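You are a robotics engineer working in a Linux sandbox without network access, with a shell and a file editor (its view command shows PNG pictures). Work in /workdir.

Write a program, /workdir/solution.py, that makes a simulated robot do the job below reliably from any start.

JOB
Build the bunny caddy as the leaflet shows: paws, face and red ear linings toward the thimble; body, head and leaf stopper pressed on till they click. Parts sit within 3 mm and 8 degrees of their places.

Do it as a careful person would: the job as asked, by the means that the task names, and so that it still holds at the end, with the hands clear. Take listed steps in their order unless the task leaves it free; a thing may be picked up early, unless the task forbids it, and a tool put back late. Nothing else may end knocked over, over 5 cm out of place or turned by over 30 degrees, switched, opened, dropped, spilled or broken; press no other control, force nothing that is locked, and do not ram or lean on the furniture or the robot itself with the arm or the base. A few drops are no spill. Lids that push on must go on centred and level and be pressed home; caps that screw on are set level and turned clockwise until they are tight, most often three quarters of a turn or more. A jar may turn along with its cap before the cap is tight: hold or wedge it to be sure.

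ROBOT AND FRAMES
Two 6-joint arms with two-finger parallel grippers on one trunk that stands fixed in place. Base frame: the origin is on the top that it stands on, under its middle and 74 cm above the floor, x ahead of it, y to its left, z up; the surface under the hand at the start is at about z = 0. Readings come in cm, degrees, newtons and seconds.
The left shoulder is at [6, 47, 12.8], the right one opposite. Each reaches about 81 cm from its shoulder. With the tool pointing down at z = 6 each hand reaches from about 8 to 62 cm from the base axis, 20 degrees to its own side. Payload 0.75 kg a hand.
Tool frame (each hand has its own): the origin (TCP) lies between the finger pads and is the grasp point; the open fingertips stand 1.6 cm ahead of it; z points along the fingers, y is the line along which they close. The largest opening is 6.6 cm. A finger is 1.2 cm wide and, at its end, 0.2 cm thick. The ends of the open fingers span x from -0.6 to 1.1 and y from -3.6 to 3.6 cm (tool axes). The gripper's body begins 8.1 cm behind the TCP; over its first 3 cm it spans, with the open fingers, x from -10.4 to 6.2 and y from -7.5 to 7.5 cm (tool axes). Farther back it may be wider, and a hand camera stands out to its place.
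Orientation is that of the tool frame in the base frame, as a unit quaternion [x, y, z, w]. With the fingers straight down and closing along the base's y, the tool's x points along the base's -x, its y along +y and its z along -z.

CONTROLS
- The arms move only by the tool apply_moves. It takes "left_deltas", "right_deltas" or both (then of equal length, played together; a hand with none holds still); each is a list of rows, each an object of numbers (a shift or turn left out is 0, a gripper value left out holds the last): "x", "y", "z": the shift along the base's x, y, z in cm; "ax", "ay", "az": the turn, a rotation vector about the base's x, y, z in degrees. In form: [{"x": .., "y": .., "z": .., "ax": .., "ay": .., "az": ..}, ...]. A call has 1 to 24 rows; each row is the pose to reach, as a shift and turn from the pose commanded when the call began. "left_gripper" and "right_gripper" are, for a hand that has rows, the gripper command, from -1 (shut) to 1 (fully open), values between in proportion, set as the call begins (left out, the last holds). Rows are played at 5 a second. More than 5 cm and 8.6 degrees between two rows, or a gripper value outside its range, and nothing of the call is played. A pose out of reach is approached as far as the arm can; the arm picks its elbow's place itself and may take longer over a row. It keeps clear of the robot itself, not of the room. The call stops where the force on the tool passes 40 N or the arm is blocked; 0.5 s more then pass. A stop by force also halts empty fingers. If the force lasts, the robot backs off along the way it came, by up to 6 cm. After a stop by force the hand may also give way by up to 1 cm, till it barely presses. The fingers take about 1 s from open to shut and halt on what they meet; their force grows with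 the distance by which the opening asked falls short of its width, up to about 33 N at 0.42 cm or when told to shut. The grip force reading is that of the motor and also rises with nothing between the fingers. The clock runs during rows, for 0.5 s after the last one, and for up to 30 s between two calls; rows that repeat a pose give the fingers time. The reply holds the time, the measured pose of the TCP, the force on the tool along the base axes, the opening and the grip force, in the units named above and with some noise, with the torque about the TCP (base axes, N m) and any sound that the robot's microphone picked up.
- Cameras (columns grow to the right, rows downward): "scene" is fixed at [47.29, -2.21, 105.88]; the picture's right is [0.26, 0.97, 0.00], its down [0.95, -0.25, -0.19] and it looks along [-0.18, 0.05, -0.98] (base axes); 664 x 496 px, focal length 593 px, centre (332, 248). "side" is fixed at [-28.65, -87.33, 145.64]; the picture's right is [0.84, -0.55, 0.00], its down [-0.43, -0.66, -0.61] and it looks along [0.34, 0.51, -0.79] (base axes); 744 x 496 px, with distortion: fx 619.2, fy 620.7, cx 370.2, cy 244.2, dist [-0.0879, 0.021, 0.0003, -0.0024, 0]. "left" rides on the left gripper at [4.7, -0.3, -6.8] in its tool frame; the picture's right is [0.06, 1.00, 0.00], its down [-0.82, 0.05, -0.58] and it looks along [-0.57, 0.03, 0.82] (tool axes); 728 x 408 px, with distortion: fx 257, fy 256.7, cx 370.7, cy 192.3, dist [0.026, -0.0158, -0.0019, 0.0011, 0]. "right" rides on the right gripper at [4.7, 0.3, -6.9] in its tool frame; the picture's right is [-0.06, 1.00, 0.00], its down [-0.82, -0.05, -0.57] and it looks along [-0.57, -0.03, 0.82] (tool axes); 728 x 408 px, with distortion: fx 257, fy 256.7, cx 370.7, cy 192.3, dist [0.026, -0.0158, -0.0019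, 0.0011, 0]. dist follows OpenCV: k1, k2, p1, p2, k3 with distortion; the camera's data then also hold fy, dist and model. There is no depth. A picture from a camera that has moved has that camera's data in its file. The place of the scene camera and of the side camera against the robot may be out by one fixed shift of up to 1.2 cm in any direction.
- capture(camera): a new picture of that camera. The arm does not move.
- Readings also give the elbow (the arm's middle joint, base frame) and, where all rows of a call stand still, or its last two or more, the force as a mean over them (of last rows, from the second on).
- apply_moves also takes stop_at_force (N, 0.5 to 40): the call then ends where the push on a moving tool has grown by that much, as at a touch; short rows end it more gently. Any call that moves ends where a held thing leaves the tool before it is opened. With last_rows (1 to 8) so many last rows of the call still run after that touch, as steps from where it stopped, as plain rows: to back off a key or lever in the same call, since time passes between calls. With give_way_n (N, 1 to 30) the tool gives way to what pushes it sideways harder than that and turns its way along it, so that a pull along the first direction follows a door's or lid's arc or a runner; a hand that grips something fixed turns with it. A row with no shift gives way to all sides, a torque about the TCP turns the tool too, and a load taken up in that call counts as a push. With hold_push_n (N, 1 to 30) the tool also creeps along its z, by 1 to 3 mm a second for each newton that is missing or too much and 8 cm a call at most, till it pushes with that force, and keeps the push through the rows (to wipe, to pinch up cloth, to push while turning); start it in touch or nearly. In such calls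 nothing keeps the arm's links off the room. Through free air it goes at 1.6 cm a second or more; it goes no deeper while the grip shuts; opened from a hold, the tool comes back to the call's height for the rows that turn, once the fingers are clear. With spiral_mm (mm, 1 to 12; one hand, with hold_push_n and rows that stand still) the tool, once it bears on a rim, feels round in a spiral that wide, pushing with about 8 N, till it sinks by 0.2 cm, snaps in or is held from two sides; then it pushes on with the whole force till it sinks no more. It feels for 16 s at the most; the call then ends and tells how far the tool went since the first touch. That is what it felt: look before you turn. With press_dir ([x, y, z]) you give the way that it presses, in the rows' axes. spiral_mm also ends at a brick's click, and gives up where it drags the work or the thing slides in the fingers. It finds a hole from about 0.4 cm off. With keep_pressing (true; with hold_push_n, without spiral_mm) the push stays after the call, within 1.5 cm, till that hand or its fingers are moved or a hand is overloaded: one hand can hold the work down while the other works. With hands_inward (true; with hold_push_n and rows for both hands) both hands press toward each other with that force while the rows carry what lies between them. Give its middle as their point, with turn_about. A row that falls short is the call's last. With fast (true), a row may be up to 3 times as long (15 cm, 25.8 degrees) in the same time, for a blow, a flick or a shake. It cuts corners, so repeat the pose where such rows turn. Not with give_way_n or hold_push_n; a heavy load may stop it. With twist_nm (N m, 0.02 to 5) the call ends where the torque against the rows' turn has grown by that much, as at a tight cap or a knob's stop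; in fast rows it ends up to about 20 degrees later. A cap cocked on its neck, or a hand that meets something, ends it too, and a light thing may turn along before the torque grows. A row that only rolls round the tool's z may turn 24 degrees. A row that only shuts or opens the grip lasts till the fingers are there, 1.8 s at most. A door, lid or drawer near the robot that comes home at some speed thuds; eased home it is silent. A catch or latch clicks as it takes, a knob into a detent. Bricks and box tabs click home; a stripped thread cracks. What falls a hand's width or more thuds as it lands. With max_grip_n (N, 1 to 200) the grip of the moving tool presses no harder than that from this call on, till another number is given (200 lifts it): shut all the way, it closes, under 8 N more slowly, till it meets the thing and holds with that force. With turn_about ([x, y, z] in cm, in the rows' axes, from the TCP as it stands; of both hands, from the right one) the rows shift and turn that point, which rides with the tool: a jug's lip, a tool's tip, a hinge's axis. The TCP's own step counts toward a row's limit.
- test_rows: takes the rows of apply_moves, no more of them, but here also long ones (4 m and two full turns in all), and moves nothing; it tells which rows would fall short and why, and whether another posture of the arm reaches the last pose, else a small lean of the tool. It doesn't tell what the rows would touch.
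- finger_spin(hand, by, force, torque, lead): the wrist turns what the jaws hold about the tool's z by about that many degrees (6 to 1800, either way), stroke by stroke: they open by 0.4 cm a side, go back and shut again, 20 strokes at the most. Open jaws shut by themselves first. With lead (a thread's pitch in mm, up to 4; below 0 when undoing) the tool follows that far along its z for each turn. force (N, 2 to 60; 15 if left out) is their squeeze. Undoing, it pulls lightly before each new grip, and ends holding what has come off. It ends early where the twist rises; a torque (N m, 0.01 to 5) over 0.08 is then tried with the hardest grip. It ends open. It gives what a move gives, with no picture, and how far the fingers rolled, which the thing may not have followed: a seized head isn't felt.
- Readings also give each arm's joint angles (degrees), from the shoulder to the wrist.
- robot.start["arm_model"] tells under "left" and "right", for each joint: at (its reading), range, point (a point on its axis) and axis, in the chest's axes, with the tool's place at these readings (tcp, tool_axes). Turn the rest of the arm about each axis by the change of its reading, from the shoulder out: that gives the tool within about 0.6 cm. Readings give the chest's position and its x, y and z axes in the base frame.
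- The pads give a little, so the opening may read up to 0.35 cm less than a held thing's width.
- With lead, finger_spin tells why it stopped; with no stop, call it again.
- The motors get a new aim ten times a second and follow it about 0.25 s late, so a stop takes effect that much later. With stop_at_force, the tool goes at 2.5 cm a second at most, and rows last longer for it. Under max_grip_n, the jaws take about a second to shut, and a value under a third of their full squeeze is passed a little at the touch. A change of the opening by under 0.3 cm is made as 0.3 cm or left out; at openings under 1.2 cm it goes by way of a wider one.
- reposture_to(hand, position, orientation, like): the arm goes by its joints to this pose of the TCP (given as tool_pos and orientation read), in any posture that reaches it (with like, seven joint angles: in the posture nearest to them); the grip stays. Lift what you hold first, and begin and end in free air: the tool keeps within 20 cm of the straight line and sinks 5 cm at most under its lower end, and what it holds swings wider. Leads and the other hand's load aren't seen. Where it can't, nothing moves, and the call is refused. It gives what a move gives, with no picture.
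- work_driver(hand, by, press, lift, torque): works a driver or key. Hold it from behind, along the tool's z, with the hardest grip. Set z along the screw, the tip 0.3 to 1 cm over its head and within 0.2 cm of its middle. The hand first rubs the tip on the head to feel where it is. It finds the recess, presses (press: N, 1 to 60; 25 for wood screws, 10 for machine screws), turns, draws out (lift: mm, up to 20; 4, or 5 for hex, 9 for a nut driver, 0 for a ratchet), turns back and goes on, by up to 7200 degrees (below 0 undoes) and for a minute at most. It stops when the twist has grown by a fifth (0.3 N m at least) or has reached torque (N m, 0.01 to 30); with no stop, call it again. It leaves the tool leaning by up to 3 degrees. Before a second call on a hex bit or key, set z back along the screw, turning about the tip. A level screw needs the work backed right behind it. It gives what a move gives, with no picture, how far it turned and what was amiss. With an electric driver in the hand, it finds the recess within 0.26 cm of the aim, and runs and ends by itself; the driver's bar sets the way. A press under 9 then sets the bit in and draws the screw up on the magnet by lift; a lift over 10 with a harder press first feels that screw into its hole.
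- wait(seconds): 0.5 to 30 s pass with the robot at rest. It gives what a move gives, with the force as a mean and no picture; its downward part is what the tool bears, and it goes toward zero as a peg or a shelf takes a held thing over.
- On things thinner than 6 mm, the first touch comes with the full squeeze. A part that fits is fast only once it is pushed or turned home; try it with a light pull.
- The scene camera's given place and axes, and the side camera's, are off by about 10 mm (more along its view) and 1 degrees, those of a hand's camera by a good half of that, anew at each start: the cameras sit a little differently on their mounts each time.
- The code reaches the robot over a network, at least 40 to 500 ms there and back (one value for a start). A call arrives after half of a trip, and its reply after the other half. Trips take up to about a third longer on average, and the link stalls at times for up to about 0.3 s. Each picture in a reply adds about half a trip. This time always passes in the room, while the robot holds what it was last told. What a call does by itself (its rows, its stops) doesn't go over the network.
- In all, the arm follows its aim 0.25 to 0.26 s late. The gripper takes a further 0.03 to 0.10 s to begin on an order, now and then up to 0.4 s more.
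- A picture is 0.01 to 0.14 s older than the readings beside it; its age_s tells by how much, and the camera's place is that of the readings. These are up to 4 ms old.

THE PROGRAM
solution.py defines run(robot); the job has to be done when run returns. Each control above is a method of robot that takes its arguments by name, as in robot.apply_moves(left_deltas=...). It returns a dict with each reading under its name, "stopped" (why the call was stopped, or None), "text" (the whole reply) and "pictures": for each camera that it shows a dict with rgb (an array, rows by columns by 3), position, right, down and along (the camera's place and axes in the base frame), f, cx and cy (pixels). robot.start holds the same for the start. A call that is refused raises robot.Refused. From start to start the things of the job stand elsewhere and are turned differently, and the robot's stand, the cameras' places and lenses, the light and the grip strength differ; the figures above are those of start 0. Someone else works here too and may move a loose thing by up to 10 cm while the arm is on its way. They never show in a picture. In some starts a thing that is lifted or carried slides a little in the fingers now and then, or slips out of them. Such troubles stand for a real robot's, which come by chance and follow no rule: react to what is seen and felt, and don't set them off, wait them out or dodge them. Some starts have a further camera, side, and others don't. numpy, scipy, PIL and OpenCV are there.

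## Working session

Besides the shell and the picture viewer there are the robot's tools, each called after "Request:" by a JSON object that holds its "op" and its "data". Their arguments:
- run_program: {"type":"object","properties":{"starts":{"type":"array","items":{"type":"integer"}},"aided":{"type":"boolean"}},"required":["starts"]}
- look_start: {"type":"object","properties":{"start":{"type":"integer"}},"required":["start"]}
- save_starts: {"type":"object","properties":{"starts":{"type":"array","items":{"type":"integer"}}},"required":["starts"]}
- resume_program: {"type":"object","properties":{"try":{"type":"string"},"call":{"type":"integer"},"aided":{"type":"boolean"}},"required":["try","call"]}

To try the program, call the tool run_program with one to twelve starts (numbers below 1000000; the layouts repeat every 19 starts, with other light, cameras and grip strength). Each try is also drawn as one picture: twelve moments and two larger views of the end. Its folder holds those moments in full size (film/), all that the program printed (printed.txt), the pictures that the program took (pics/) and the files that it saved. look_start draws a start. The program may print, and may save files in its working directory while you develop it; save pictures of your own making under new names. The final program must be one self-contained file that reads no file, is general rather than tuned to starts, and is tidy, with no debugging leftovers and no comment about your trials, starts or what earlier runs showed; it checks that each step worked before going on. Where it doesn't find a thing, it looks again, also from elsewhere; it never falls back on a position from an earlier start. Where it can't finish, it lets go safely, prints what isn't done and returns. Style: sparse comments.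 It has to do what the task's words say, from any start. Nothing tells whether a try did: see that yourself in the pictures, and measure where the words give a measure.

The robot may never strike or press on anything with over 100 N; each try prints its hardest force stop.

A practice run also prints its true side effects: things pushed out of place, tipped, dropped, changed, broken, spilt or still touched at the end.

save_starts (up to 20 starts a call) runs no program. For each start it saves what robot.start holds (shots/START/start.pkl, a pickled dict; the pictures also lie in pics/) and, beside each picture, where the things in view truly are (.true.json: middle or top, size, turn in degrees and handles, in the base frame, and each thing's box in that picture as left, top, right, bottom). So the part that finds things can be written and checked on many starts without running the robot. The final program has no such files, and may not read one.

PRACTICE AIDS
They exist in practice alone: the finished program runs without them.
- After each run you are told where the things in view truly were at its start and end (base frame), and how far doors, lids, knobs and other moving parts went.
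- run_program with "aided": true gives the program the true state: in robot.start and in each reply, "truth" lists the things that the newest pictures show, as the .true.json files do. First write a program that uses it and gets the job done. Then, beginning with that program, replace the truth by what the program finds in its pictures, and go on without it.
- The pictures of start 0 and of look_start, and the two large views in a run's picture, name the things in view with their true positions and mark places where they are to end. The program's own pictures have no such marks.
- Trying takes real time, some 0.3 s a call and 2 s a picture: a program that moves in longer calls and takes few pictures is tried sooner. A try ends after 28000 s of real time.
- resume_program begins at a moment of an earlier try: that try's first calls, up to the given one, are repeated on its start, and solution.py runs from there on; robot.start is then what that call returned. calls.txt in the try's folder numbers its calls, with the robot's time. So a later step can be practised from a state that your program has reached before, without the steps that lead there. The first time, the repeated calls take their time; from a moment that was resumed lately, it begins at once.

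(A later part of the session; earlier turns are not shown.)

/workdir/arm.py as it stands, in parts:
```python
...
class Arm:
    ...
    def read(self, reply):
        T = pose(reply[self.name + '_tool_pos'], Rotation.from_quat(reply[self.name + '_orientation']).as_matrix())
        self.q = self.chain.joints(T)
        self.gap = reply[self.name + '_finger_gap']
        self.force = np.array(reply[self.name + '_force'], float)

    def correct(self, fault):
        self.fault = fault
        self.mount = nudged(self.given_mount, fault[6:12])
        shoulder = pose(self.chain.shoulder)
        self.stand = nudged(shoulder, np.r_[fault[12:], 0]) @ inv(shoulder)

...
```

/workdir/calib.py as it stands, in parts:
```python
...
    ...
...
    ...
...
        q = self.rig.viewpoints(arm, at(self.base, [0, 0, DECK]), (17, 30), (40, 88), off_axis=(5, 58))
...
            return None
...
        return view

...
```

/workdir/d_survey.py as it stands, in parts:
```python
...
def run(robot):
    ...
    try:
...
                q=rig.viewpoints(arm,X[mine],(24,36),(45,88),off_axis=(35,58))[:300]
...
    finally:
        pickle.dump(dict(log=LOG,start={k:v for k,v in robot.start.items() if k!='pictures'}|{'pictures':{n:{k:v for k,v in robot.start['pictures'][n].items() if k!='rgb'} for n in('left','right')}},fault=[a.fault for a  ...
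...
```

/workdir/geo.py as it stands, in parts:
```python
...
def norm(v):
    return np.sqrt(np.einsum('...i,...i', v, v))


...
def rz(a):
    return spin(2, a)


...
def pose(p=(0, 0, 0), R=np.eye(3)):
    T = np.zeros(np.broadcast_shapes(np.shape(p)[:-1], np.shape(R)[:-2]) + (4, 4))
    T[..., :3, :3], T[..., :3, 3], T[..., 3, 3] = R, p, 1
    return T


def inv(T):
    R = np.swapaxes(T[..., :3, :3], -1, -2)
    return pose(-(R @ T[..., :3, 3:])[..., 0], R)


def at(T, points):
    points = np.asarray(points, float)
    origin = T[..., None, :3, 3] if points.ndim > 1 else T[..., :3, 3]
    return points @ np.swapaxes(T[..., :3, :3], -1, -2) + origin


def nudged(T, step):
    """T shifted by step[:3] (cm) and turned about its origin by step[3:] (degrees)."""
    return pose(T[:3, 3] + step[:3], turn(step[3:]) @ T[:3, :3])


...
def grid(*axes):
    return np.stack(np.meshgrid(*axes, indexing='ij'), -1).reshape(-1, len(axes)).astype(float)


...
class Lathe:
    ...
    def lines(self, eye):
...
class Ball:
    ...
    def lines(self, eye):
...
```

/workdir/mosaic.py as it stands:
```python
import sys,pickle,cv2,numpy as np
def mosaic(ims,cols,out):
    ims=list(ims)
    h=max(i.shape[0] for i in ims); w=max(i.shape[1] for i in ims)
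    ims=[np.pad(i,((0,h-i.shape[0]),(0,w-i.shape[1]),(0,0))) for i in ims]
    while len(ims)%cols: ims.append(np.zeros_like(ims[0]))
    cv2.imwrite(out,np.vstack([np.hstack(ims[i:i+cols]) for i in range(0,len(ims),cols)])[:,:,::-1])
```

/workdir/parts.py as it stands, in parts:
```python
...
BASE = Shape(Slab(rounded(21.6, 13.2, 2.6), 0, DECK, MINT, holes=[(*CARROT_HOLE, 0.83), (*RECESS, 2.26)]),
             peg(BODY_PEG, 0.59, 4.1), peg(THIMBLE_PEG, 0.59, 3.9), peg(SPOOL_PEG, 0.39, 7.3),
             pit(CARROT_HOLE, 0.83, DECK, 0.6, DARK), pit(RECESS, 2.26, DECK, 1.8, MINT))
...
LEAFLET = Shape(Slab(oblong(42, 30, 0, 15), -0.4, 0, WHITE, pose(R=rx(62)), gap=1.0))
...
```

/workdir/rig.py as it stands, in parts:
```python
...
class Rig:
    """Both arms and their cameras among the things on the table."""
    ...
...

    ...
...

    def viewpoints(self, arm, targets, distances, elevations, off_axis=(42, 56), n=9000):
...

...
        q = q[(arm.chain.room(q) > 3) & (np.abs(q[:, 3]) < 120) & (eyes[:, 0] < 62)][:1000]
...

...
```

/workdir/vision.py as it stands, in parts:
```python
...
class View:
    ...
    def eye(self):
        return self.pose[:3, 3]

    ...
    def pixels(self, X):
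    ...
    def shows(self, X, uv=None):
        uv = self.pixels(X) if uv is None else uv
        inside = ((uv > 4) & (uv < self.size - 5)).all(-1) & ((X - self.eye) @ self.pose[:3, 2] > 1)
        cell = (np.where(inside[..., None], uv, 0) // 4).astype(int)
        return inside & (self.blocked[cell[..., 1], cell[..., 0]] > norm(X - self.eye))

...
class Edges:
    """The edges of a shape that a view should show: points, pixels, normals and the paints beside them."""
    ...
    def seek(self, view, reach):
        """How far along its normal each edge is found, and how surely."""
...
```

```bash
    def solids(self, without=()):
        tools = self.tools()
        return [(t.shape, t.placed(tools)) for t in self.things if t.pose is not None and t not in without]

    def clearance(self, arm, q, gap=None, without=(), alone=False, load=None):
        """The least gap between the arm at each q and everything else, apart from the things in without."""
        centres, radii, own = arm.spheres(q, arm.gap if gap is None else gap)
        if load is not None:
            beads = load.shape.middle + UP * load.shape.half[2] * np.linspace(-0.7, 0.7, 3)[:, None]
            centres = np.concatenate([at(arm.tool(q) @ load.pose, beads), centres], -2)
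            radii = np.r_[np.full(3, np.hypot(load.shape.half[:2].max(), 0.35 * load.shape.half[2])), radii]
        room = self.solids((*without, arm.load)) + self.unknown + self.fixtures
        least = np.minimum(gaps(room, centres, radii), centres[..., 2] - radii).min(-1)
        least = np.minimum(least, own + 1.5)
        if not alone:
            least = np.minimum(least, self.apart(centres, radii, self.other(arm)))
        return np.where(arm.chain.room(q) > 0, least, -9)

    @staticmethod
    def apart(centres, radii, other, q=None):
        theirs, sizes, _ = other.spheres(other.q if q is None else q, other.gap)
        theirs, sizes = theirs[1::2], sizes[1::2] + 0.5
        squares = (centres ** 2).sum(-1)[..., None] + (theirs ** 2).sum(-1) - 2 * centres @ theirs.T
        return ((np.sqrt(np.maximum(squares, 0)) - sizes).min(-1) - radii).min(-1) - 1

    def take(self, reply):
        for arm in self.arms:
            arm.read(reply)
        self.said = reply['text']
        return reply

    def play(self, arm, path, gap=None, **options):
        """Commands these joint vectors in turn; tells why the move stopped, if it did."""
        if gap is not None:
            options[arm.name + '_gripper'] = float(np.clip(2 * gap / WIDEST - 1, -1, 1))
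        for i in range(0, len(path), 20):
            origin, piece = arm.chain.tool(arm.command), np.asarray(path[i:i + 20])
            rows = [dict(zip(('x', 'y', 'z', 'ax', 'ay', 'az'), offset(T, origin).tolist()))
                    for T in arm.chain.tool(piece)]
            reply = self.take(self.robot.apply_moves(**{arm.name + '_deltas': rows}, **options))
            arm.command = piece[-1]
            if reply['stopped'] or 'commanded pose is now' in reply['text']:
                arm.command = arm.q
                return reply['stopped'] or 'fell short'
        return None

    def glide(self, arm, knots, pace=1.0, gap=None, **options):
        """Moves through the joint vectors knots, easing in and out."""
        knots = np.array([arm.command, *knots])
        s = np.linspace(0, len(knots) - 1, 20 * len(knots))
        fine = np.stack([np.interp(s, np.arange(len(knots)), joint) for joint in knots.T], 1)
        T = arm.chain.tool(fine)
        turned = norm(turn_of(T[1:, :3, :3] @ np.swapaxes(T[:-1, :3, :3], 1, 2)))
        rows = np.maximum.reduce([norm(np.diff(T[:, :3, 3], axis=0)) / 4.4, turned / 7.6,
                                  np.abs(np.diff(fine, axis=0)).max(1) / 10]) / pace
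        way = np.r_[0, np.cumsum(rows + 1e-9)]
        n = int(np.ceil(way[-1])) + 2
        speed = np.minimum(np.minimum(np.arange(n) + 1, np.arange(n, 0, -1)), 3)
        marks = np.cumsum(speed) / speed.sum() * way[-1]
        path = np.stack([np.interp(marks, way, joint) for joint in fine.T], 1)
        return self.play(arm, [*path, path[-1]], gap, **options)

    def route(self, arm, goal):
        """Joint vectors that lead clear of everything to goal, or None."""
        start = arm.q
        ends = self.clearance(arm, np.array([start, goal]), load=arm.load)
        tips = arm.tool(np.array([start, goal]))[:, :3, 3]

        def free(a, b):
            q = a + (b - a) * np.linspace(0, 1, 3 + int(np.abs(b - a).max() / 2.5))[:, None]
            away = norm(arm.tool(q)[:, None, :3, 3] - tips)
            need = np.minimum(1.5, (ends - 0.15 + 0.15 * away).min(1))
            return (self.clearance(arm, q, load=arm.load) >= need).all()

        if free(start, goal):
            return [goal]
        raised = [arm.joints(shifted(arm.tool(q), UP * h + 0.5 * h * unit(arm.chain.shoulder - arm.tool(q)[:3, 3])))
                  for h in (5, 10, 16) for q in (start, goal)]
        share = self.random.uniform(0, 1, (150, 1))
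        vias = np.vstack([*raised, arm.home, start + (goal - start) * share
                          + self.random.normal([0, -12, -8, 0, 0, 0], [15, 15, 18, 25, 25, 25], (150, 6))])
        vias = vias[self.clearance(arm, vias, load=arm.load) >= 1.5]

        def length(a, b):
            return norm((a - b) * [1, 1, 1, 0.4, 0.4, 0.2])

        vias = vias[np.argsort(length(vias, start) + length(vias, goal))][:70]
        leaving, arriving = [], []
        for via in vias:
            out, back = free(start, via), free(via, goal)
            if out and back:
                return [via, goal]
            if out:
                for second in arriving[:3]:
                    if free(via, second):
                        return [via, second, goal]
                leaving.append(via)
            if back:
                for first in leaving[:3]:
                    if free(first, via):
                        return [first, via, goal]
                arriving.append(via)
        return None

    def travel(self, arm, goal, gap=None):
        knots = self.route(arm, goal)
        if knots is None:
            raise Trouble(f'no free way for the {arm.name} arm')
        stopped = self.glide(arm, knots, gap=gap)
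        if stopped:
            raise Trouble(f'the {arm.name} arm was stopped: {stopped}')

    def park(self, arm):
        if np.abs(arm.q - arm.home).max() > 3:
            self.travel(arm, arm.home)

    def capture(self, arm, calibrated=True):
        picture = self.robot.capture(camera=arm.name)['pictures'][arm.name]
        T = arm.tool() @ arm.mount
        if arm.gains is None:
            arm.gains = white_balance(View(picture, T))
        robot = self.fixtures + self.other(arm).bulk() + (arm.bulk() if calibrated else [])
        view = View(picture, T, arm.gains, self.tools(), robot)
        view.q = arm.q
        if not calibrated:
            view.block_dark()
        return view

    def viewpoints(self, arm, targets, distances, elevations, n=900, off_axis=(42, 56)):
        """Random joint vectors from which the camera sees one of the targets past its fingers."""
        def between(span):
            return self.random.uniform(*span, n)

        sight = leaning(between((-180, 180)), 90 - between(elevations), between((-180, 180)))
        R = sight @ rx(between((-12, 12))) @ ry(between(off_axis))
        targets = np.reshape(targets, (-1, 3))
        eyes = targets[self.random.integers(len(targets), size=n)] - sight[:, :, 2] * between(distances)[:, None]
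        q = arm.joints(pose(eyes - R @ arm.mount[:3, 3], R))
        q = q[(arm.chain.room(q) > 3) & (np.abs(q[:, 3]) < 120) & (eyes[:, 0] < 62)]
        return q[self.clearance(arm, q) >= 1.5]

    def go_to_one(self, arm, choices):
        """Travels to the first of these joint vectors that has a free way."""
        for q in choices[:6]:
            knots = self.route(arm, q)
            if knots is not None:
                stopped = self.glide(arm, knots)
                if stopped:
                    raise Trouble(f'the {arm.name} arm was stopped: {stopped}')
                return True
        return False


def effort(arm, q):
    """Roughly the seconds that a move to q takes."""
    return np.abs((q - arm.q) * [1, 1, 1, 0.7, 0.7, 0.6]).max(-1) / 30


def in_sight(arm, q, X):
    """Which points the camera at each q has in the free part of its picture, and their distances."""
    T = arm.tool(q)
    rays = at(inv(T), X) - arm.mount[:3, 3]
    C = rays @ arm.mount[:3, :3]
    framed = (np.abs(C[..., 0]) < 1.3 * C[..., 2]) & (np.abs(C[..., 1]) < 0.68 * C[..., 2])
    beyond = -rays[..., 0] > 0.72 * rays[..., 2]
    between = np.abs(rays[..., 1]) < 0.045 * arm.gap * rays[..., 2]
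    return framed & (beyond | between), norm(rays)
E
cat > calib.py <<'E'
from rig import *


# ---------------------------------------------------------------- calibration

LOOSE = np.array([3, 3, 3, 20, 20, 20])
FLAT = np.array([1, 1, 0.002, 0.01, 0.01, 5])
STILL = (1e-4, 1e-4)


def best_match(shape, poses, shifts, views, others=(), blur=0.25):
    scores = match(shape, poses, shifts, views, others, blur)
    i, j = np.unravel_index(scores.argmax(), scores.shape)
    return shifted(poses[i], shifts[j])


def spot_base(view):
    """A first guess at the base from its mint top, front and back either way."""
    xs, ys = np.arange(5, 55, 0.5), np.arange(-35, 35, 0.5)
    X = grid(xs, ys, [DECK])
    mint = (likeness(view.colours(view.pixels(X)), MINT) > 0.3) & view.shows(X)
    mint = cv2.morphologyEx(mint.reshape(len(xs), -1).astype('u1'), cv2.MORPH_OPEN, np.ones((5, 5), 'u1'))
    count, labels, stats, _ = cv2.connectedComponentsWithStats(mint)
    if count < 2 or stats[1:, 4].max() < 400:
        return []
    centre, (w, h), turned = cv2.minAreaRect(X[labels.ravel() == 1 + stats[1:, 4].argmax(), :2].astype('f4'))
    return [pose([*centre, 0], rz(turned + (0 if w > h else 90) + flip)) for flip in (0, 180)]


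def sight_base(view, guess):
    """The base's pose as this view alone has it, and the fit's score."""
    poses = [shifted(guess @ pose(R=rz(a)), UP * z) for a in np.arange(-9, 10, 4.5) for z in (-2, 0, 2)]
    steps = np.arange(-5, 5.1, 0.7)
    base = Thing('base', BASE, best_match(BASE, poses, grid(steps, steps, [0]), [view], blur=0.7))
    fit = Fit({base: LOOSE}, [view], reaches=(12, 9, 6, 4, 3, 2, 2), sway=STILL)
    return base.pose, fit.score[base] * (fit.count[base] > 60)


class Calibration:
    """Finds each arm's faults, and the base's place, from how the base looks to the hand cameras."""

    NOISE = np.repeat([0.03, 0.12], 3)

    def __init__(self, rig):
        self.rig, self.base, self.sightings = rig, None, []
        self.information = np.diag(np.r_[1 / DOUBT, 1 / DOUBT, 0.01, 0.01, 0.01] ** 2)
        self.misfit = np.zeros(0)

    def rows(self, arm, q):
        J = np.zeros((6, 2 * len(DOUBT) + 3))
        first = self.rig.arms.index(arm) * len(DOUBT)
        J[:, first:first + len(DOUBT)] = arm.sensitivity(q, self.base[:3, 3])
        J[[0, 1, 5], [-3, -2, -1]] = -1
        return J / self.NOISE[:, None]

    def solve(self):
        arms = self.rig.arms
        stiffness = np.r_[1 / DOUBT, 1 / DOUBT, 0.01, 0.01, 0.01] ** 2
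        for width in (300, 100, 30, 10, 6, 6, 6):
            H, g = np.diag(stiffness), -stiffness * np.r_[arms[0].fault, arms[1].fault, 0, 0, 0]
            misfit = []
            for arm, q, seen in self.sightings:
                J, r = self.rows(arm, q), offset(self.base, arm.tool(q) @ arm.mount @ seen) / self.NOISE
                w = 1 / (1 + (r @ r) / width ** 2)
                H += w * J.T @ J
                g += w * J.T @ r
                misfit.append(norm(r))
            step = np.linalg.solve(H, g)
            for arm, change in zip(arms, np.split(step[:-3], 2)):
                arm.correct(arm.fault + change)
            self.base = nudged(self.base, np.r_[step[-3:-1], 0, 0, 0, step[-1]])
        self.information, self.misfit = H, np.array(misfit)

    def find_base(self, arm):
        for target in ((30, 0, 0), (30, 12, 0), (30, -12, 0), (20, 0, 0), (40, 0, 0)):
            q = self.rig.viewpoints(arm, target, (30, 36), (55, 85), off_axis=(50, 56))
            if self.rig.go_to_one(arm, q[np.argsort(effort(arm, q))]):
                view = self.rig.capture(arm, calibrated=False)
                T, score = max((sight_base(view, guess) for guess in spot_base(view)), key=lambda found: found[1],
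                               default=(None, 0))
                if score > 0.35:
                    self.base = pose(T[:3, 3] * [1, 1, 0], rz(azimuth(T[:3, 0])))
                    self.sightings.append((arm, view.q, inv(view.pose) @ T))
                    return
        raise Trouble('the caddy base was not found')

    def add_view(self, arm):
        """Takes the view of the base that tells the most for the least travel."""
        outline = at(self.base, [(*p, DECK) for p in rounded(23, 15, 3, 3)] + [(0, 0, DECK)])
        q = self.rig.viewpoints(arm, at(self.base, [0, 0, DECK]), (17, 30), (40, 88), 1500, off_axis=(5, 58))
        q = q[in_sight(arm, q, outline)[0].mean(1) > 0.75][:120]
        spread = np.linalg.inv(self.information)
        gain = np.array([np.linalg.slogdet(np.eye(6) + J @ spread @ J.T)[1] for J in (self.rows(arm, a) for a in q)])
        if not self.rig.go_to_one(arm, q[np.argsort(0.4 * effort(arm, q) - gain)]):
            return None
        view = self.rig.capture(arm, calibrated=False)
        T, score = sight_base(view, self.base)
        if score > 0.35:
            self.sightings.append((arm, view.q, inv(view.pose) @ T))
            self.solve()
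        return view

    def good(self, arm):
        return sum(a is arm and misfit < 5 for (a, _, _), misfit in zip(self.sightings, self.misfit))

    def run(self):
        for arm in self.rig.arms:
            self.rig.park(arm)
        self.find_base(self.rig.arms[0])
        for arm in self.rig.arms:
            for _ in range(12):
                self.add_view(arm)
                if self.good(arm) >= 7:
                    break
            self.rig.park(arm)
        if min(map(self.good, self.rig.arms)) < 6:
            raise Trouble('the views of the base do not agree')
        return self.base
E
cat > d_survey.py <<'E'
from calib import *
import pickle, time
LOG=[]
def run(robot):
    t0=time.time(); c0=time.process_time()
    rig=Rig(robot)
    rig.unknown=[(Shape(Hull(grid([-10,70],[-70,70],[0,9]))),np.eye(4)),(Shape(Hull([(x,y,z) for x,z in((43,0),(57,29),(80,0),(80,29)) for y in(-35,35)])),np.eye(4))]
    rig.unknown[0]=(Shape(Hull(grid([-10,70],[-70,70],[0,8.5]))),np.eye(4))
    cap=robot.capture; last={}
    class R:
        def __getattr__(s,k): return getattr(robot,k)
        def capture(s,camera):
            r=cap(camera=camera); LOG.append(dict(cam=camera,pic=r['pictures'][camera],truth=r.get('truth'),q=[a.q for a in rig.arms],gap=[a.gap for a in rig.arms],tag=TAG[0])); return r
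    TAG=['cal']; rig.robot=R()
    cal=Calibration(rig)
    try:
        base=cal.run()
        print('cal',len(LOG),cal.misfit.round(1),time.time()-t0,time.process_time()-c0)
        TAG[0]='survey'
        X=grid(np.arange(0,61,3),np.arange(-57,58,3),[2]); X=X[gaps(rig.fixtures,X,0)>1]; seen=np.zeros(len(X))
        for arm in rig.arms:
            mine=X[:,1]*arm.chain.side>-6
            for k in range(6):
                q=rig.viewpoints(arm,X[mine],(24,36),(45,88),1200,off_axis=(35,58))[:300]
                ok,d=in_sight(arm,q,X); eye=(arm.tool(q)@arm.mount)[:,2,3]
                val=(ok&(d<42)&(eye[:,None]>0.5*d))@(0.4**seen*mine)
                if rig.go_to_one(arm,q[np.argsort(-val/val.max()+0.03*effort(arm,q))]):
                    v=rig.capture(arm); d=norm(X-v.eye); seen+=v.shows(X)&(d<42)&(v.eye[2]>0.5*d)
            rig.park(arm)
        print('cover',np.bincount(seen.astype(int)),time.time()-t0,time.process_time()-c0)
    finally:
        pickle.dump(dict(log=LOG,start={k:v for k,v in robot.start.items() if k!='pictures'}|{'pictures':{n:{k:v for k,v in robot.start['pictures'][n].items() if k!='rgb'} for n in('left','right')}},fault=[a.fault for a in rig.arms],gains=[a.gains for a in rig.arms],base=cal.base),open('log.pkl','wb'))
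    np.set_printoptions(precision=2,suppress=True,linewidth=200)
    print(base[:2,3],azimuth(base[:3,0]).round(1),[(t['centre'],t['yaw']) for t in robot.start['truth'] if t['name']=='caddy base'])
E
cat > t1.py <<'E'
# offline check with a kinematic fake robot
from d_survey import *
st=pickle.load(open('shots/3/start.pkl','rb'))
class F:
    start=st
rig=Rig(F); rig.unknown=[(Shape(Hull(grid([-10,70],[-70,70],[0,8.5]))),np.eye(4))]
L=pickle.load(open('runs/007_start3/cal.pkl','rb')); cal=Calibration(rig); np.set_printoptions(precision=2,suppress=True,linewidth=200)
for l in [l for l in L if l['tag']=='base']:
    rig.take({**l['read'],'text':''}); arm=rig.arms[l['cam']=='right']; rig.robot=type('R',(),{'capture':lambda s,camera:{'pictures':{camera:l['pic']}}})()
    t=time.time(); v=rig.capture(arm,False); t1=time.time()
    if cal.base is None:
        f=[sight_base(v,g) for g in spot_base(v)]; print([round(s,2) for T,s in f]); T=max(f,key=lambda a:a[1])[0]; cal.base=pose(T[:3,3]*[1,1,0],rz(azimuth(T[:3,0])))
    T,s=sight_base(v,cal.base); t2=time.time(); cal.sightings.append((arm,v.q,inv(v.pose)@T)); e=offset(T,cal.base); cal.solve(); print(l['cam'],round(s,2),e,round(t1-t,2),round(t2-t1,2),round(time.time()-t2,2))
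print(cal.misfit,cal.base[:2,3],[a.fault for a in rig.arms],[a.gains for a in rig.arms])
t=time.time(); a=rig.arms[0]; q=rig.viewpoints(a,(30,0,0),(17,30),(40,88),1500,off_axis=(5,58)); print(len(q),time.time()-t)
for g in q[:8]: t=time.time(); r=rig.route(a,g); print(r and len(r),round(time.time()-t,2))
t=time.time(); v=rig.capture(rig.arms[1]); print(time.time()-t)
cv2.imwrite('view/a.png',np.hstack([l['pic']['rgb'][...,::-1],np.dstack([cv2.resize(np.minimum(v.blocked*4,255).astype('u1'),None,fx=4,fy=4)]*3)]))
E
OMP_NUM_THREADS=1 python t1.py
```

```text
[np.float64(0.32), np.float64(0.83)]
left 0.83 [-0.    0.   -0.44 -3.57  4.13 -0.12] 0.05 0.31 0.0
left 0.87 [ 0.03 -0.09 -0.17  0.2   0.06 -0.16] 0.02 0.11 0.01
left 0.87 [-0.    0.03  0.01  0.07  0.07  0.08] 0.01 0.1 0.01
left 0.81 [ 0.23 -0.06  0.11 -0.27 -0.08  0.33] 0.02 0.12 0.01
left 0.79 [-0.04  0.01 -0.01 -0.04 -0.15 -0.  ] 0.01 0.12 0.01
left 0.83 [-0.01  0.08 -0.01  0.17 -0.03  0.01] 0.02 0.11 0.01
left 0.81 [ 0.02 -0.03  0.03 -0.04 -0.24  0.09] 0.01 0.12 0.01
left 0.79 [-0.05 -0.03 -0.01  0.04  0.05 -0.01] 0.01 0.12 0.02
left 0.62 [-0.04 -0.   -0.    0.04  0.19 -0.15] 0.01 0.11 0.02
right 0.82 [-1.8  -0.44  0.59  2.46  3.34 -2.31] 0.02 0.11 0.02
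right 0.75 [ 0.24 -0.19 -0.04  0.47 -0.42  0.1 ] 0.01 0.12 0.02
right 0.83 [ 0.04 -0.02 -0.02 -0.05 -0.1  -0.11] 0.01 0.1 0.02
right 0.81 [-0.04 -0.01 -0.05  0.11  0.16  0.14] 0.01 0.11 0.03
right 0.75 [-0.03  0.03  0.05  0.01  0.1  -0.16] 0.02 0.11 0.03
right 0.71 [-0.01  0.01  0.01  0.07 -0.05 -0.12] 0.01 0.12 0.03
right 0.82 [ 0.04  0.07  0.01  0.08 -0.14  0.03] 0.01 0.11 0.03
right 0.82 [-0.01  0.06  0.05  0.09  0.1  -0.05] 0.01 0.11 0.03
right 0.79 [-0.05  0.03  0.01  0.03  0.18 -0.18] 0.02 0.12 0.04
[0.61 1.87 0.53 0.94 0.68 1.72 1.86 0.84 1.72 1.58 0.89 1.62 2.16 1.4  0.88 1.82 1.51 2.21] [34.23  2.7 ] [array([-1.57,  0.42,  0.42,  4.79,  0.06,  0.57,  0.4 ,  0.6 , -0.59,  0.36, -0.08, -0.02, -0.02, -0.33,  0.3 ,  0.01, -0.32]), array([ 1.3 , -0.12,  0.85, -4.02, -0.47,  1.05, -0.15,  0.19, -0.  , -0.07,  0.13,  0.01,  0.02,  0.33,  0.16, -0.18, -0.24])] [array([0.99, 1.  , 0.96]), array([1.03, 1.  , 0.97])]
21 0.08141589164733887
1 0.0
1 0.0
1 0.0
1 0.0
1 0.0
1 0.0
2 0.02
1 0.0
0.020727157592773438
```

```bash
cd /workdir
python - <<'E'
s=open('rig.py').read()
s=s.replace("elevations, n=900, off_axis=(42, 56)):","elevations, off_axis=(42, 56), n=9000):")
s=s.replace("(eyes[:, 0] < 62)]\n","(eyes[:, 0] < 62)][:1000]\n")
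open('rig.py','w').write(s)
s=open('calib.py').read()
s=s.replace("(40, 88), 1500, off_axis","(40, 88), off_axis")
open('calib.py','w').write(s)
s=open('d_survey.py').read()
s=s.replace("(45,88),1200,off_axis","(45,88),off_axis")
open('d_survey.py','w').write(s)
E
./build.sh geo.py kin.py parts.py vision.py arm.py rig.py calib.py d_survey.py && wc -l solution.py
```

```text
1142 solution.py
```

Request:
{"op": "run_program", "data": {"starts": [0,1,2], "aided": true}}

```text
start 0: the program ran to its end; ended at 151 s after 66 calls; force stops 0; side effects: none; picture: runs/008_start0/film.png
truly, at the start (base frame, cm): caddy base middle [29.5, -3.6, 3.7], turned -82.0 degrees; bunny collar middle [35.1, 24.5, 1.3], turned -86.0 degrees; wooden ear middle [43.4, 28.1, 4.4], turned -86.0 degrees; wooden ear middle [43.9, 21.1, 4.4], turned -86.0 degrees; pincushion middle [26.7, -42.3, 2.8], turned -33.0 degrees; wooden spool middle [50.2, -29.3, 1.6], turned -82.0 degrees; thimble middle [44.6, -16.2, 1.1], turned 95.0 degrees; carrot needle tube middle [20.8, -34.9, 1.1], turned 84.0 degrees; bunny body middle [29.3, 38.6, 2.0], turned 149.0 degrees; bunny head middle [16.9, 22.7, 2.4], turned -77.0 degrees; leaf stopper middle [48.6, -11.2, 0.8], turned 72.0 degrees; bunny parts board middle [36.7, 24.1, 1.1], turned -86.0 degrees; caddy notions parts board middle [36.0, -31.6, 1.2], turned -92.0 degrees; leaflet middle [62.3, -3.1, 13.3], turned -88.0 degrees
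truly, at the end (base frame, cm): caddy base middle [29.5, -3.6, 3.7], turned -82.0 degrees; bunny collar middle [35.1, 24.5, 1.3], turned -86.0 degrees; wooden ear middle [43.4, 28.1, 4.4], turned -86.0 degrees; wooden ear middle [43.9, 21.1, 4.4], turned -86.0 degrees; pincushion middle [26.7, -42.3, 2.8], turned -33.0 degrees; wooden spool middle [50.2, -29.3, 1.6], turned -82.0 degrees; thimble middle [44.6, -16.2, 1.1], turned 95.0 degrees; carrot needle tube middle [20.8, -34.9, 1.1], turned 84.0 degrees; bunny body middle [29.3, 38.6, 2.0], turned 149.0 degrees; bunny head middle [16.9, 22.7, 2.4], turned -77.0 degrees; leaf stopper middle [48.6, -11.2, 0.8], turned 72.0 degrees; caddy notions parts board middle [36.0, -31.6, 1.2], turned -92.0 degrees; doll quilt middle [34.1, -58.2, 1.9], its own corners [[31.7, -62.5, 0.1], [25.2, -57.1, 0.1], [47.3, -58.2, 0.1], [42.5, -69.7, 0.1]], 26% lying open; bunny parts board middle [36.7, 24.1, 1.1], turned -86.0 degrees
cal 14 [3.2 4.9 1.5 0.9 1.5 1.2 2.6 2.4 1.3 1.6 1.1 0.8 2.1 0.4] 80.25775837898254 3.5697309589999997
cover [ 63 175 181 165 105  32  15] 131.56655931472778 5.064173768
[28.97 -3.67] -81.7 [([29.5, -3.6, 3.7], -82.0)]

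start 1: the program ran to its end; ended at 149 s after 68 calls; force stops 0; side effects: none; picture: runs/008_start1/film.png
truly, at the start (base frame, cm): caddy base middle [26.7, 2.9, 3.7], turned -98.0 degrees; bunny collar middle [29.0, 33.6, 1.3], turned -85.0 degrees; wooden ear middle [37.2, 37.4, 4.4], turned -85.0 degrees; wooden ear middle [37.8, 30.4, 4.4], turned -85.0 degrees; pincushion middle [39.7, -2.2, 2.0], turned 31.0 degrees; wooden spool middle [26.9, -33.7, 2.9], turned 126.0 degrees; thimble middle [31.2, -45.5, 1.1], turned 41.0 degrees; carrot needle tube middle [41.7, 11.9, 3.2], turned -154.0 degrees; bunny body middle [16.2, 24.1, 2.0], turned -153.0 degrees; bunny head middle [21.7, 48.2, 2.4], turned 151.0 degrees; leaf stopper middle [13.8, -17.8, 0.8], turned 81.0 degrees; caddy notions parts board middle [27.7, -25.5, 1.2], turned -90.0 degrees; leaflet middle [56.7, -1.5, 13.3], turned -87.0 degrees; bunny parts board middle [30.5, 33.3, 1.1], turned -85.0 degrees
truly, at the end (base frame, cm): caddy base middle [26.7, 2.9, 3.7], turned -98.0 degrees; bunny collar middle [29.0, 33.6, 1.3], turned -85.0 degrees; wooden ear middle [37.2, 37.4, 4.4], turned -85.0 degrees; wooden ear middle [37.8, 30.4, 4.4], turned -85.0 degrees; pincushion middle [39.7, -2.2, 2.0], turned 31.0 degrees; wooden spool middle [26.9, -33.7, 2.9], turned 126.0 degrees; thimble middle [31.2, -45.5, 1.1], turned 41.0 degrees; carrot needle tube middle [41.7, 11.9, 3.2], turned -154.0 degrees; bunny body middle [16.2, 24.1, 2.0], turned -153.0 degrees; bunny head middle [21.7, 48.2, 2.4], turned 151.0 degrees; leaf stopper middle [13.8, -17.8, 0.8], turned 81.0 degrees; bunny parts board middle [30.5, 33.3, 1.1], turned -85.0 degrees; doll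 quilt middle [29.1, -53.2, 1.9], its own corners [[26.7, -57.5, 0.1], [20.2, -52.1, 0.1], [42.2, -53.3, 0.1], [37.4, -64.7, 0.1]], 26% lying open; caddy notions parts board middle [27.7, -25.5, 1.2], turned -90.0 degrees
cal 15 [ 1.2  1.6  1.2 36.9  1.1  1.2  1.3  2.   2.   1.9  1.2  1.   1.4  3.2
  1. ] 80.836834192276 3.7532400490000004
cover [ 92 152 229 156  75  28   4] 131.68548822402954 5.232696218
[26.71  3.34] -97.5 [([26.7, 2.9, 3.7], -98.0)]

start 2: the program ran to its end; ended at 140 s after 69 calls; force stops 0; side effects: none; picture: runs/008_start2/film.png
truly, at the start (base frame, cm): caddy base middle [31.7, 0.5, 3.7], turned -102.0 degrees; bunny collar middle [33.3, 30.8, 1.3], turned -89.0 degrees; wooden ear middle [41.7, 33.9, 4.4], turned -89.0 degrees; wooden ear middle [41.8, 26.9, 4.4], turned -89.0 degrees; pincushion middle [43.3, -16.1, 2.8], turned -8.0 degrees; wooden spool middle [33.4, -42.7, 2.1], turned 134.0 degrees; thimble middle [47.9, -1.1, 1.1], turned -61.0 degrees; carrot needle tube middle [13.4, -7.7, 3.2], turned 70.0 degrees; bunny body middle [36.5, 17.9, 2.8], turned -9.0 degrees; bunny head middle [38.3, 41.2, 3.2], turned -2.0 degrees; leaf stopper middle [41.9, -35.0, 1.6], turned -93.0 degrees; caddy notions parts board middle [33.6, -26.5, 1.2], turned -90.0 degrees; bunny parts board middle [34.8, 30.3, 1.1], turned -89.0 degrees; leaflet middle [61.3, 4.0, 13.3], turned -91.0 degrees; doll quilt middle [34.1, -53.2, 1.9], its own corners [[31.7, -57.5, 0.1], [25.2, -52.1, 0.1], [47.2, -53.3, 0.1], [42.4, -64.7, 0.1]], 26% lying open
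truly, at the end (base frame, cm): caddy base middle [31.7, 0.5, 3.7], turned -102.0 degrees; bunny collar middle [33.3, 30.8, 1.3], turned -89.0 degrees; wooden ear middle [41.7, 33.9, 4.4], turned -89.0 degrees; wooden ear middle [41.8, 26.9, 4.4], turned -89.0 degrees; pincushion middle [43.3, -16.1, 2.8], turned -8.0 degrees; wooden spool middle [33.4, -42.7, 2.1], turned 134.0 degrees; thimble middle [47.9, -1.1, 1.1], turned -61.0 degrees; carrot needle tube middle [13.4, -7.7, 3.2], turned 70.0 degrees; bunny body middle [36.5, 17.9, 2.8], turned -9.0 degrees; bunny head middle [38.3, 41.2, 3.2], turned -2.0 degrees; leaf stopper middle [41.9, -35.0, 1.6], turned -93.0 degrees; doll quilt middle [34.1, -53.2, 1.9], its own corners [[31.7, -57.5, 0.1], [25.2, -52.1, 0.1], [47.2, -53.3, 0.1], [42.4, -64.7, 0.1]], 26% lying open; bunny parts board middle [34.8, 30.3, 1.1], turned -89.0 degrees; caddy notions parts board middle [33.6, -26.5, 1.2], turned -90.0 degrees
cal 15 [ 0.8  0.9  1.8  1.3  1.6  0.9  1.5 69.   0.7  0.6  1.6  1.5  1.1  0.9
  1.1] 78.09939956665039 3.9608904070000004
cover [ 54 128 233 171  85  51  14] 124.83635020256042 5.318634707
[31.63  0.57] -101.8 [([31.7, 0.5, 3.7], -102.0)]
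```

```bash
cd /workdir && cat > dev.py <<'E'
# offline helpers
from calib import *
import pickle, json, time, glob, sys
from mosaic import mosaic
np.set_printoptions(precision=2,suppress=True,linewidth=200)
def load(run):
    d=pickle.load(open(f'runs/{run}/log.pkl','rb'))
    rig=Rig(type('F',(),{'start':d['start']}))
    for a,f,g in zip(rig.arms,d['fault'],d['gains']): a.correct(f); a.gains=g
    return rig,d
def view_of(rig,l,calibrated=True):
    for a,q,g in zip(rig.arms,l['q'],l['gap']): a.q=q; a.gap=g
    rig.robot=type('R',(),{'capture':lambda s,camera:{'pictures':{camera:l['pic']}}})()
    v=rig.capture(rig.arms[l['cam']=='right'],calibrated); v.rgb=l['pic']['rgb']; return v
def draw(v,solids,scale=1,box=None,mask=False,rot=True):
    im=v.rgb.copy()
    if mask: im[...,2]=np.where(cv2.resize(v.blocked,im.shape[1::-1],interpolation=0)<900,160,im[...,2])
    x0,y0,x1,y1=box if box is not None else (0,0,im.shape[1],im.shape[0])
    im=np.pad(im,((900,900),(900,900),(0,0)))[y0+900:y1+900,x0+900:x1+900]
    im=cv2.resize(im,None,fx=scale,fy=scale,interpolation=cv2.INTER_CUBIC)
    for k,(sh,T) in enumerate(solids):
        for p in (Edges(v,sh,T,solids[:k]+solids[k+1:]).pixels-[x0,y0]+0.5)*scale-0.5: cv2.circle(im,tuple(int(round(a*16)) for a in p),8,(255,255,0),-1,cv2.LINE_AA,4)
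    return im[::-1,::-1] if rot else im
def crop(v,solids,c,r,size=400):
    p=np.clip(v.pixels(c),0,728).astype(int); r=int(min(400,r*257/max(1,(c-v.eye)@v.pose[:3,2])))+2
    return cv2.resize(draw(v,solids,size/2/r,(p[0]-r,p[1]-r,p[0]+r,p[1]+r)),(size,size))
E
cat > t1.py <<'E'
from dev import *
rig,d=load('008_start1')
ims=[cv2.resize(draw(view_of(rig,l),[(BASE,d['base'])],mask=i%2),None,fx=.55,fy=.55,interpolation=cv2.INTER_AREA) for i,l in enumerate(d['log'])]
mosaic(ims,5,'view/a.png')
E
python t1.py
```

```text
(no output)
```

View /workdir/view/a.png

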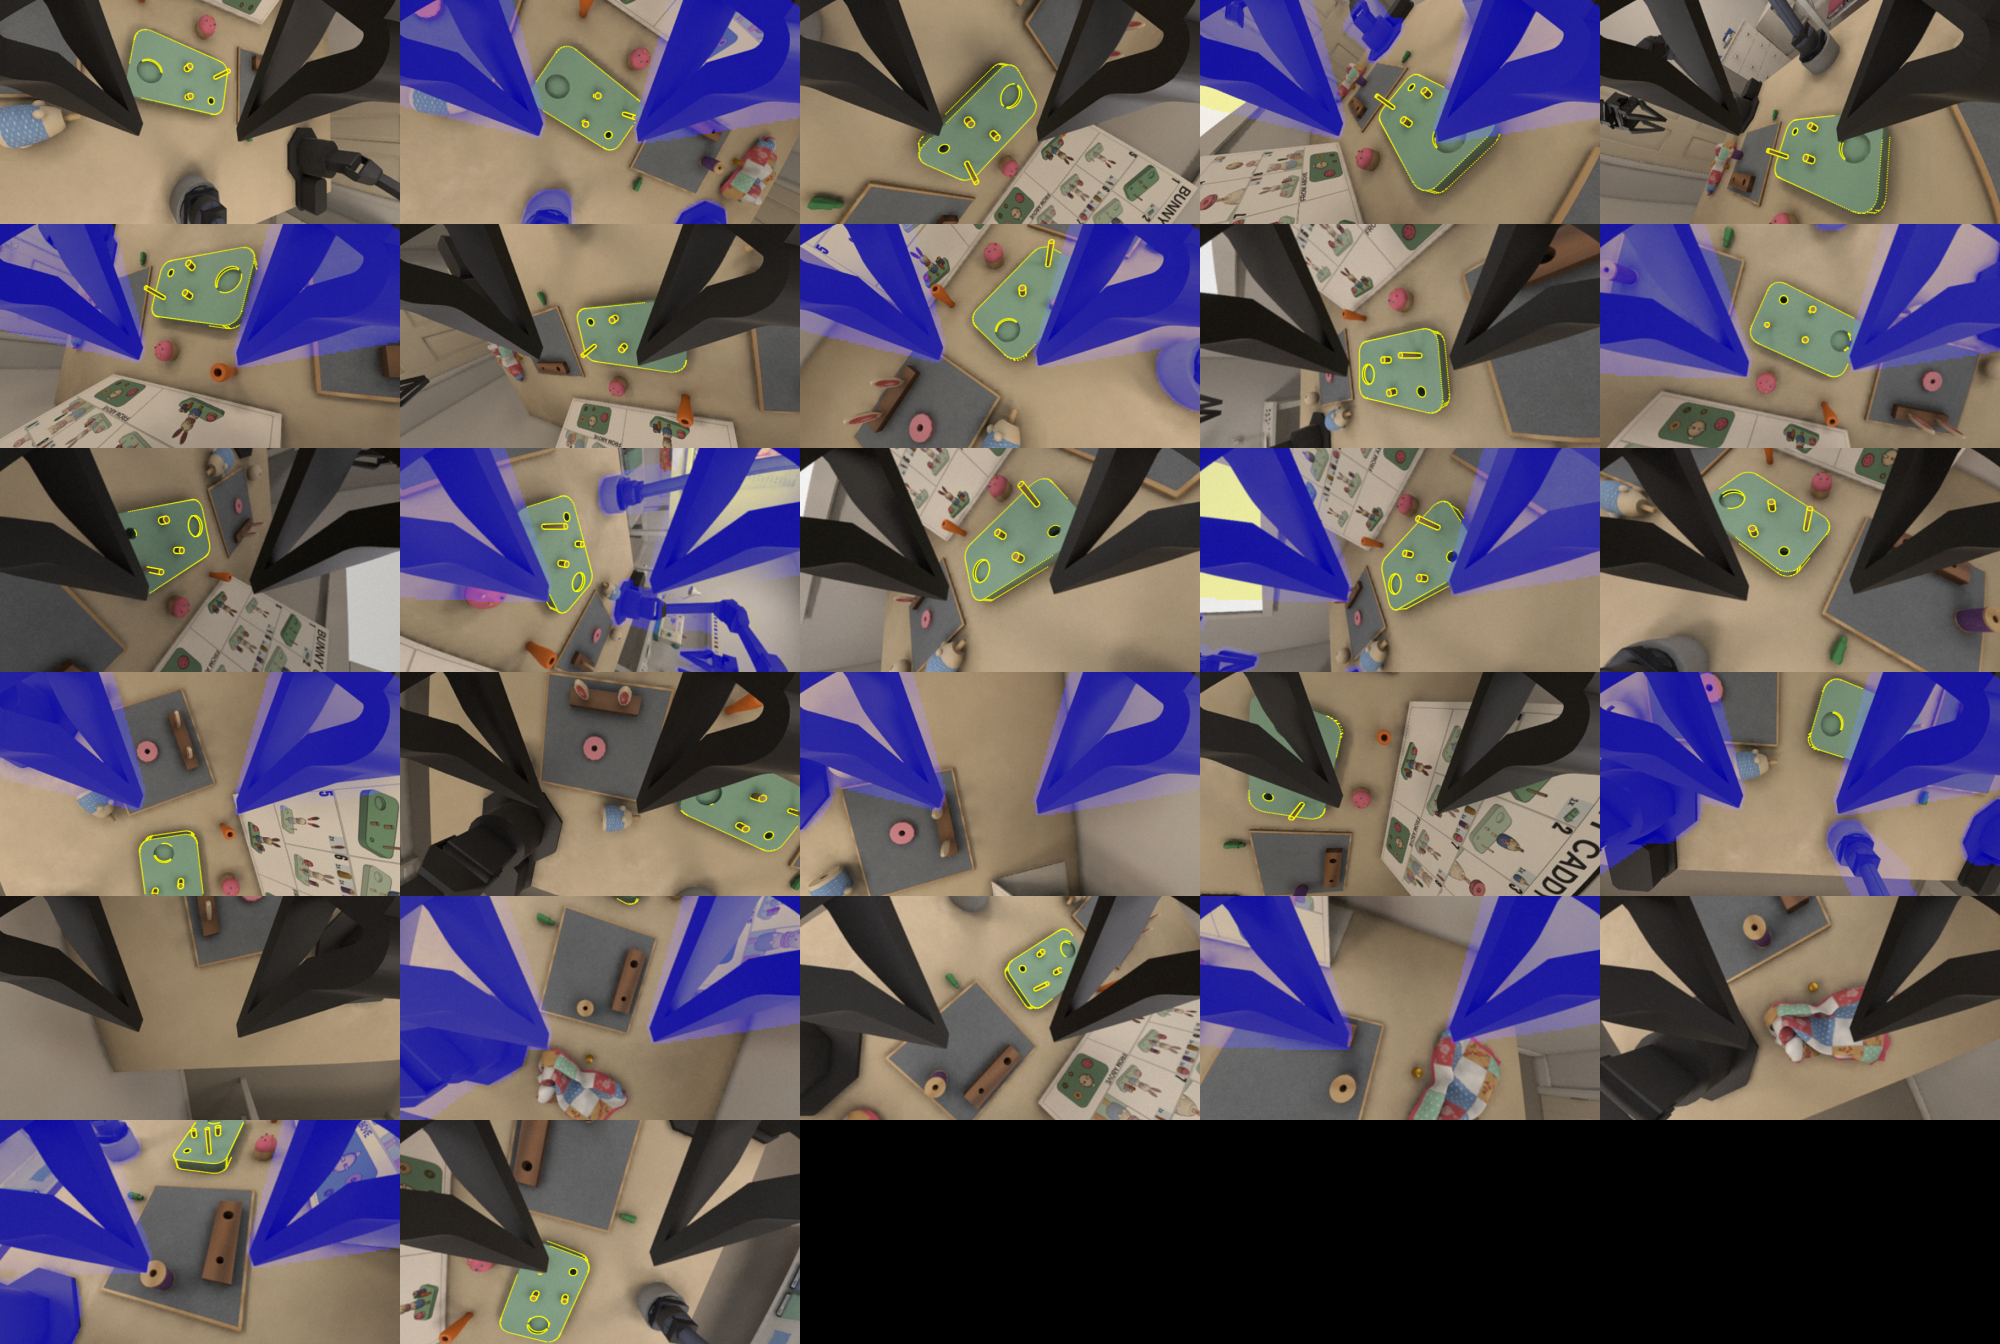

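```bash
cd /workdir && cat >> dev.py <<'E'
def truth(d,name,k=-1):
    for l in d['log'][::k]:
        t=[t for t in l['truth'] if t['name']==name]
        if t: return t
def to_mine(d):
    t=truth(d,'caddy base')[0]; return d['base']@inv(pose([*t['centre'][:2],0],rz(t['yaw'])))
def ortho(views,T,xs,ys):
    X=at(T,grid(xs,ys,[0])); A=[]
    for v in views:
        uv=v.pixels(X).astype('f4').reshape(len(xs),len(ys),2); c=cv2.remap(v.rgb,uv,None,cv2.INTER_LINEAR).astype('f4')
        c[~(v.shows(X)&(norm(X-v.eye)<45)).reshape(len(xs),len(ys))]=np.nan; A.append(c)
    return np.nan_to_num(np.nanmedian(A,0)).astype('u1')
def refit(G,build,par,free,rounds=(6,4,3,2,2),give=(1,1,1,5,5,5),wprior=2.):
    "G: list of [views,T,others]"
    p0=np.array([par[k] for k in free]); q=p0.copy(); mk=lambda q: build({**par,**dict(zip(free,q))}); ng=len(G); N=6*ng+len(q)
    for R in rounds:
        sh=mk(q); S=[]; data=[]
        for j in range(len(q)):
            for h in(2e-4,-2e-4):
                qq=q.copy(); qq[j]+=h; s2=mk(qq)
                if len(s2.lines(np.ones(3)*19)[0])==len(sh.lines(np.ones(3)*19)[0]): break
            S.append((s2,h))
        for g,(vs,T,oth) in enumerate(G):
            for v in vs:
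                E=Edges(v,sh,T,oth)
                if len(E.points)<5: continue
                d,w=E.seek(v,R); X=E.points; e=at(inv(T),v.eye); P0=sh.lines(e)[0]
                gw=np.stack([((v.pixels(X+1e-3*a)-E.pixels)*E.normal).sum(1)/1e-3 for a in np.eye(3)],1)
                J=np.c_[gw,np.radians(np.cross(X-T[:3,3],gw)),np.array([np.nan_to_num((((s2.lines(e)[0]-P0)[E.index]@T[:3,:3].T)*gw).sum(1)/h) for s2,h in S]).reshape(-1,len(X)).T]
                data.append((J,d,w*np.minimum(1,15/E.depth),np.r_[6*g:6*g+6,6*ng:N]))
        x=np.zeros(N)
        for it in range(5):
            dg=np.r_[np.tile(1/np.array(give)**2,ng),np.full(len(q),wprior**2)]; H=np.diag(dg); b=dg*np.r_[np.zeros(6*ng),p0-q]; sc=tot=0
            for J,d,w,ii in data:
                r=d-J@x[ii]; ww=w/(1+(r/max(0.7,R/(2+it)))**2)**2; H[np.ix_(ii,ii)]+=J.T@(J*ww[:,None]); b[ii]+=J.T@(ww*d); sc+=(w*np.exp(-r*r/2)).sum(); tot+=w.sum()
            x=np.linalg.solve(H,b)
        for g in range(ng): G[g][1]=nudged(G[g][1],x[6*g:6*g+6])
        q=q+x[6*ng:]
    sd=np.sqrt(np.diag(np.linalg.inv(H)))[6*ng:]
    print(round(sc/tot,2),', '.join(f'{k}={a:.2f}({b:.2f})' for k,a,b in zip(free,q,sd)))
    return {**par,**dict(zip(free,map(float,q)))}
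E
cat > t1.py <<'E'
from dev import *
import warnings; warnings.simplefilter('ignore')
ims=[]
for run in('008_start0','008_start1'):
    rig,d=load(run); V=[view_of(rig,l) for l in d['log']]; M=to_mine(d)
    for n,z in(('bunny parts board',2.2),('caddy notions parts board',2.4)):
        t=truth(d,n)[0]; T=M@pose([*t['centre'][:2],z],rz(t['yaw']))
        im=ortho(V,T,np.arange(-13,13,.05),np.arange(-13,13,.05)); im[::20,::20]=255; im[260,::4]=im[::4,260]=255; ims.append(im)
    t=truth(d,'leaflet')[0]; T=M@pose([*t['centre'][:2],0],rz(t['yaw']))@pose([0,-9.65,0]); 
    c=at(T,[0,7,13]); b=sorted(V,key=lambda v:-v.shows(at(T,grid([-21,0,21],[0,7,14],[0])+grid([0,0,0],[0,13,26],[0])[:,[0,0,1]])).sum())[0]
    ims.append(cv2.resize(draw(b,[(LEAFLET,T)]),None,fx=.9,fy=.9))
mosaic(ims,3,'view/a.png')
E
python t1.py
```

```text
(no output)
```

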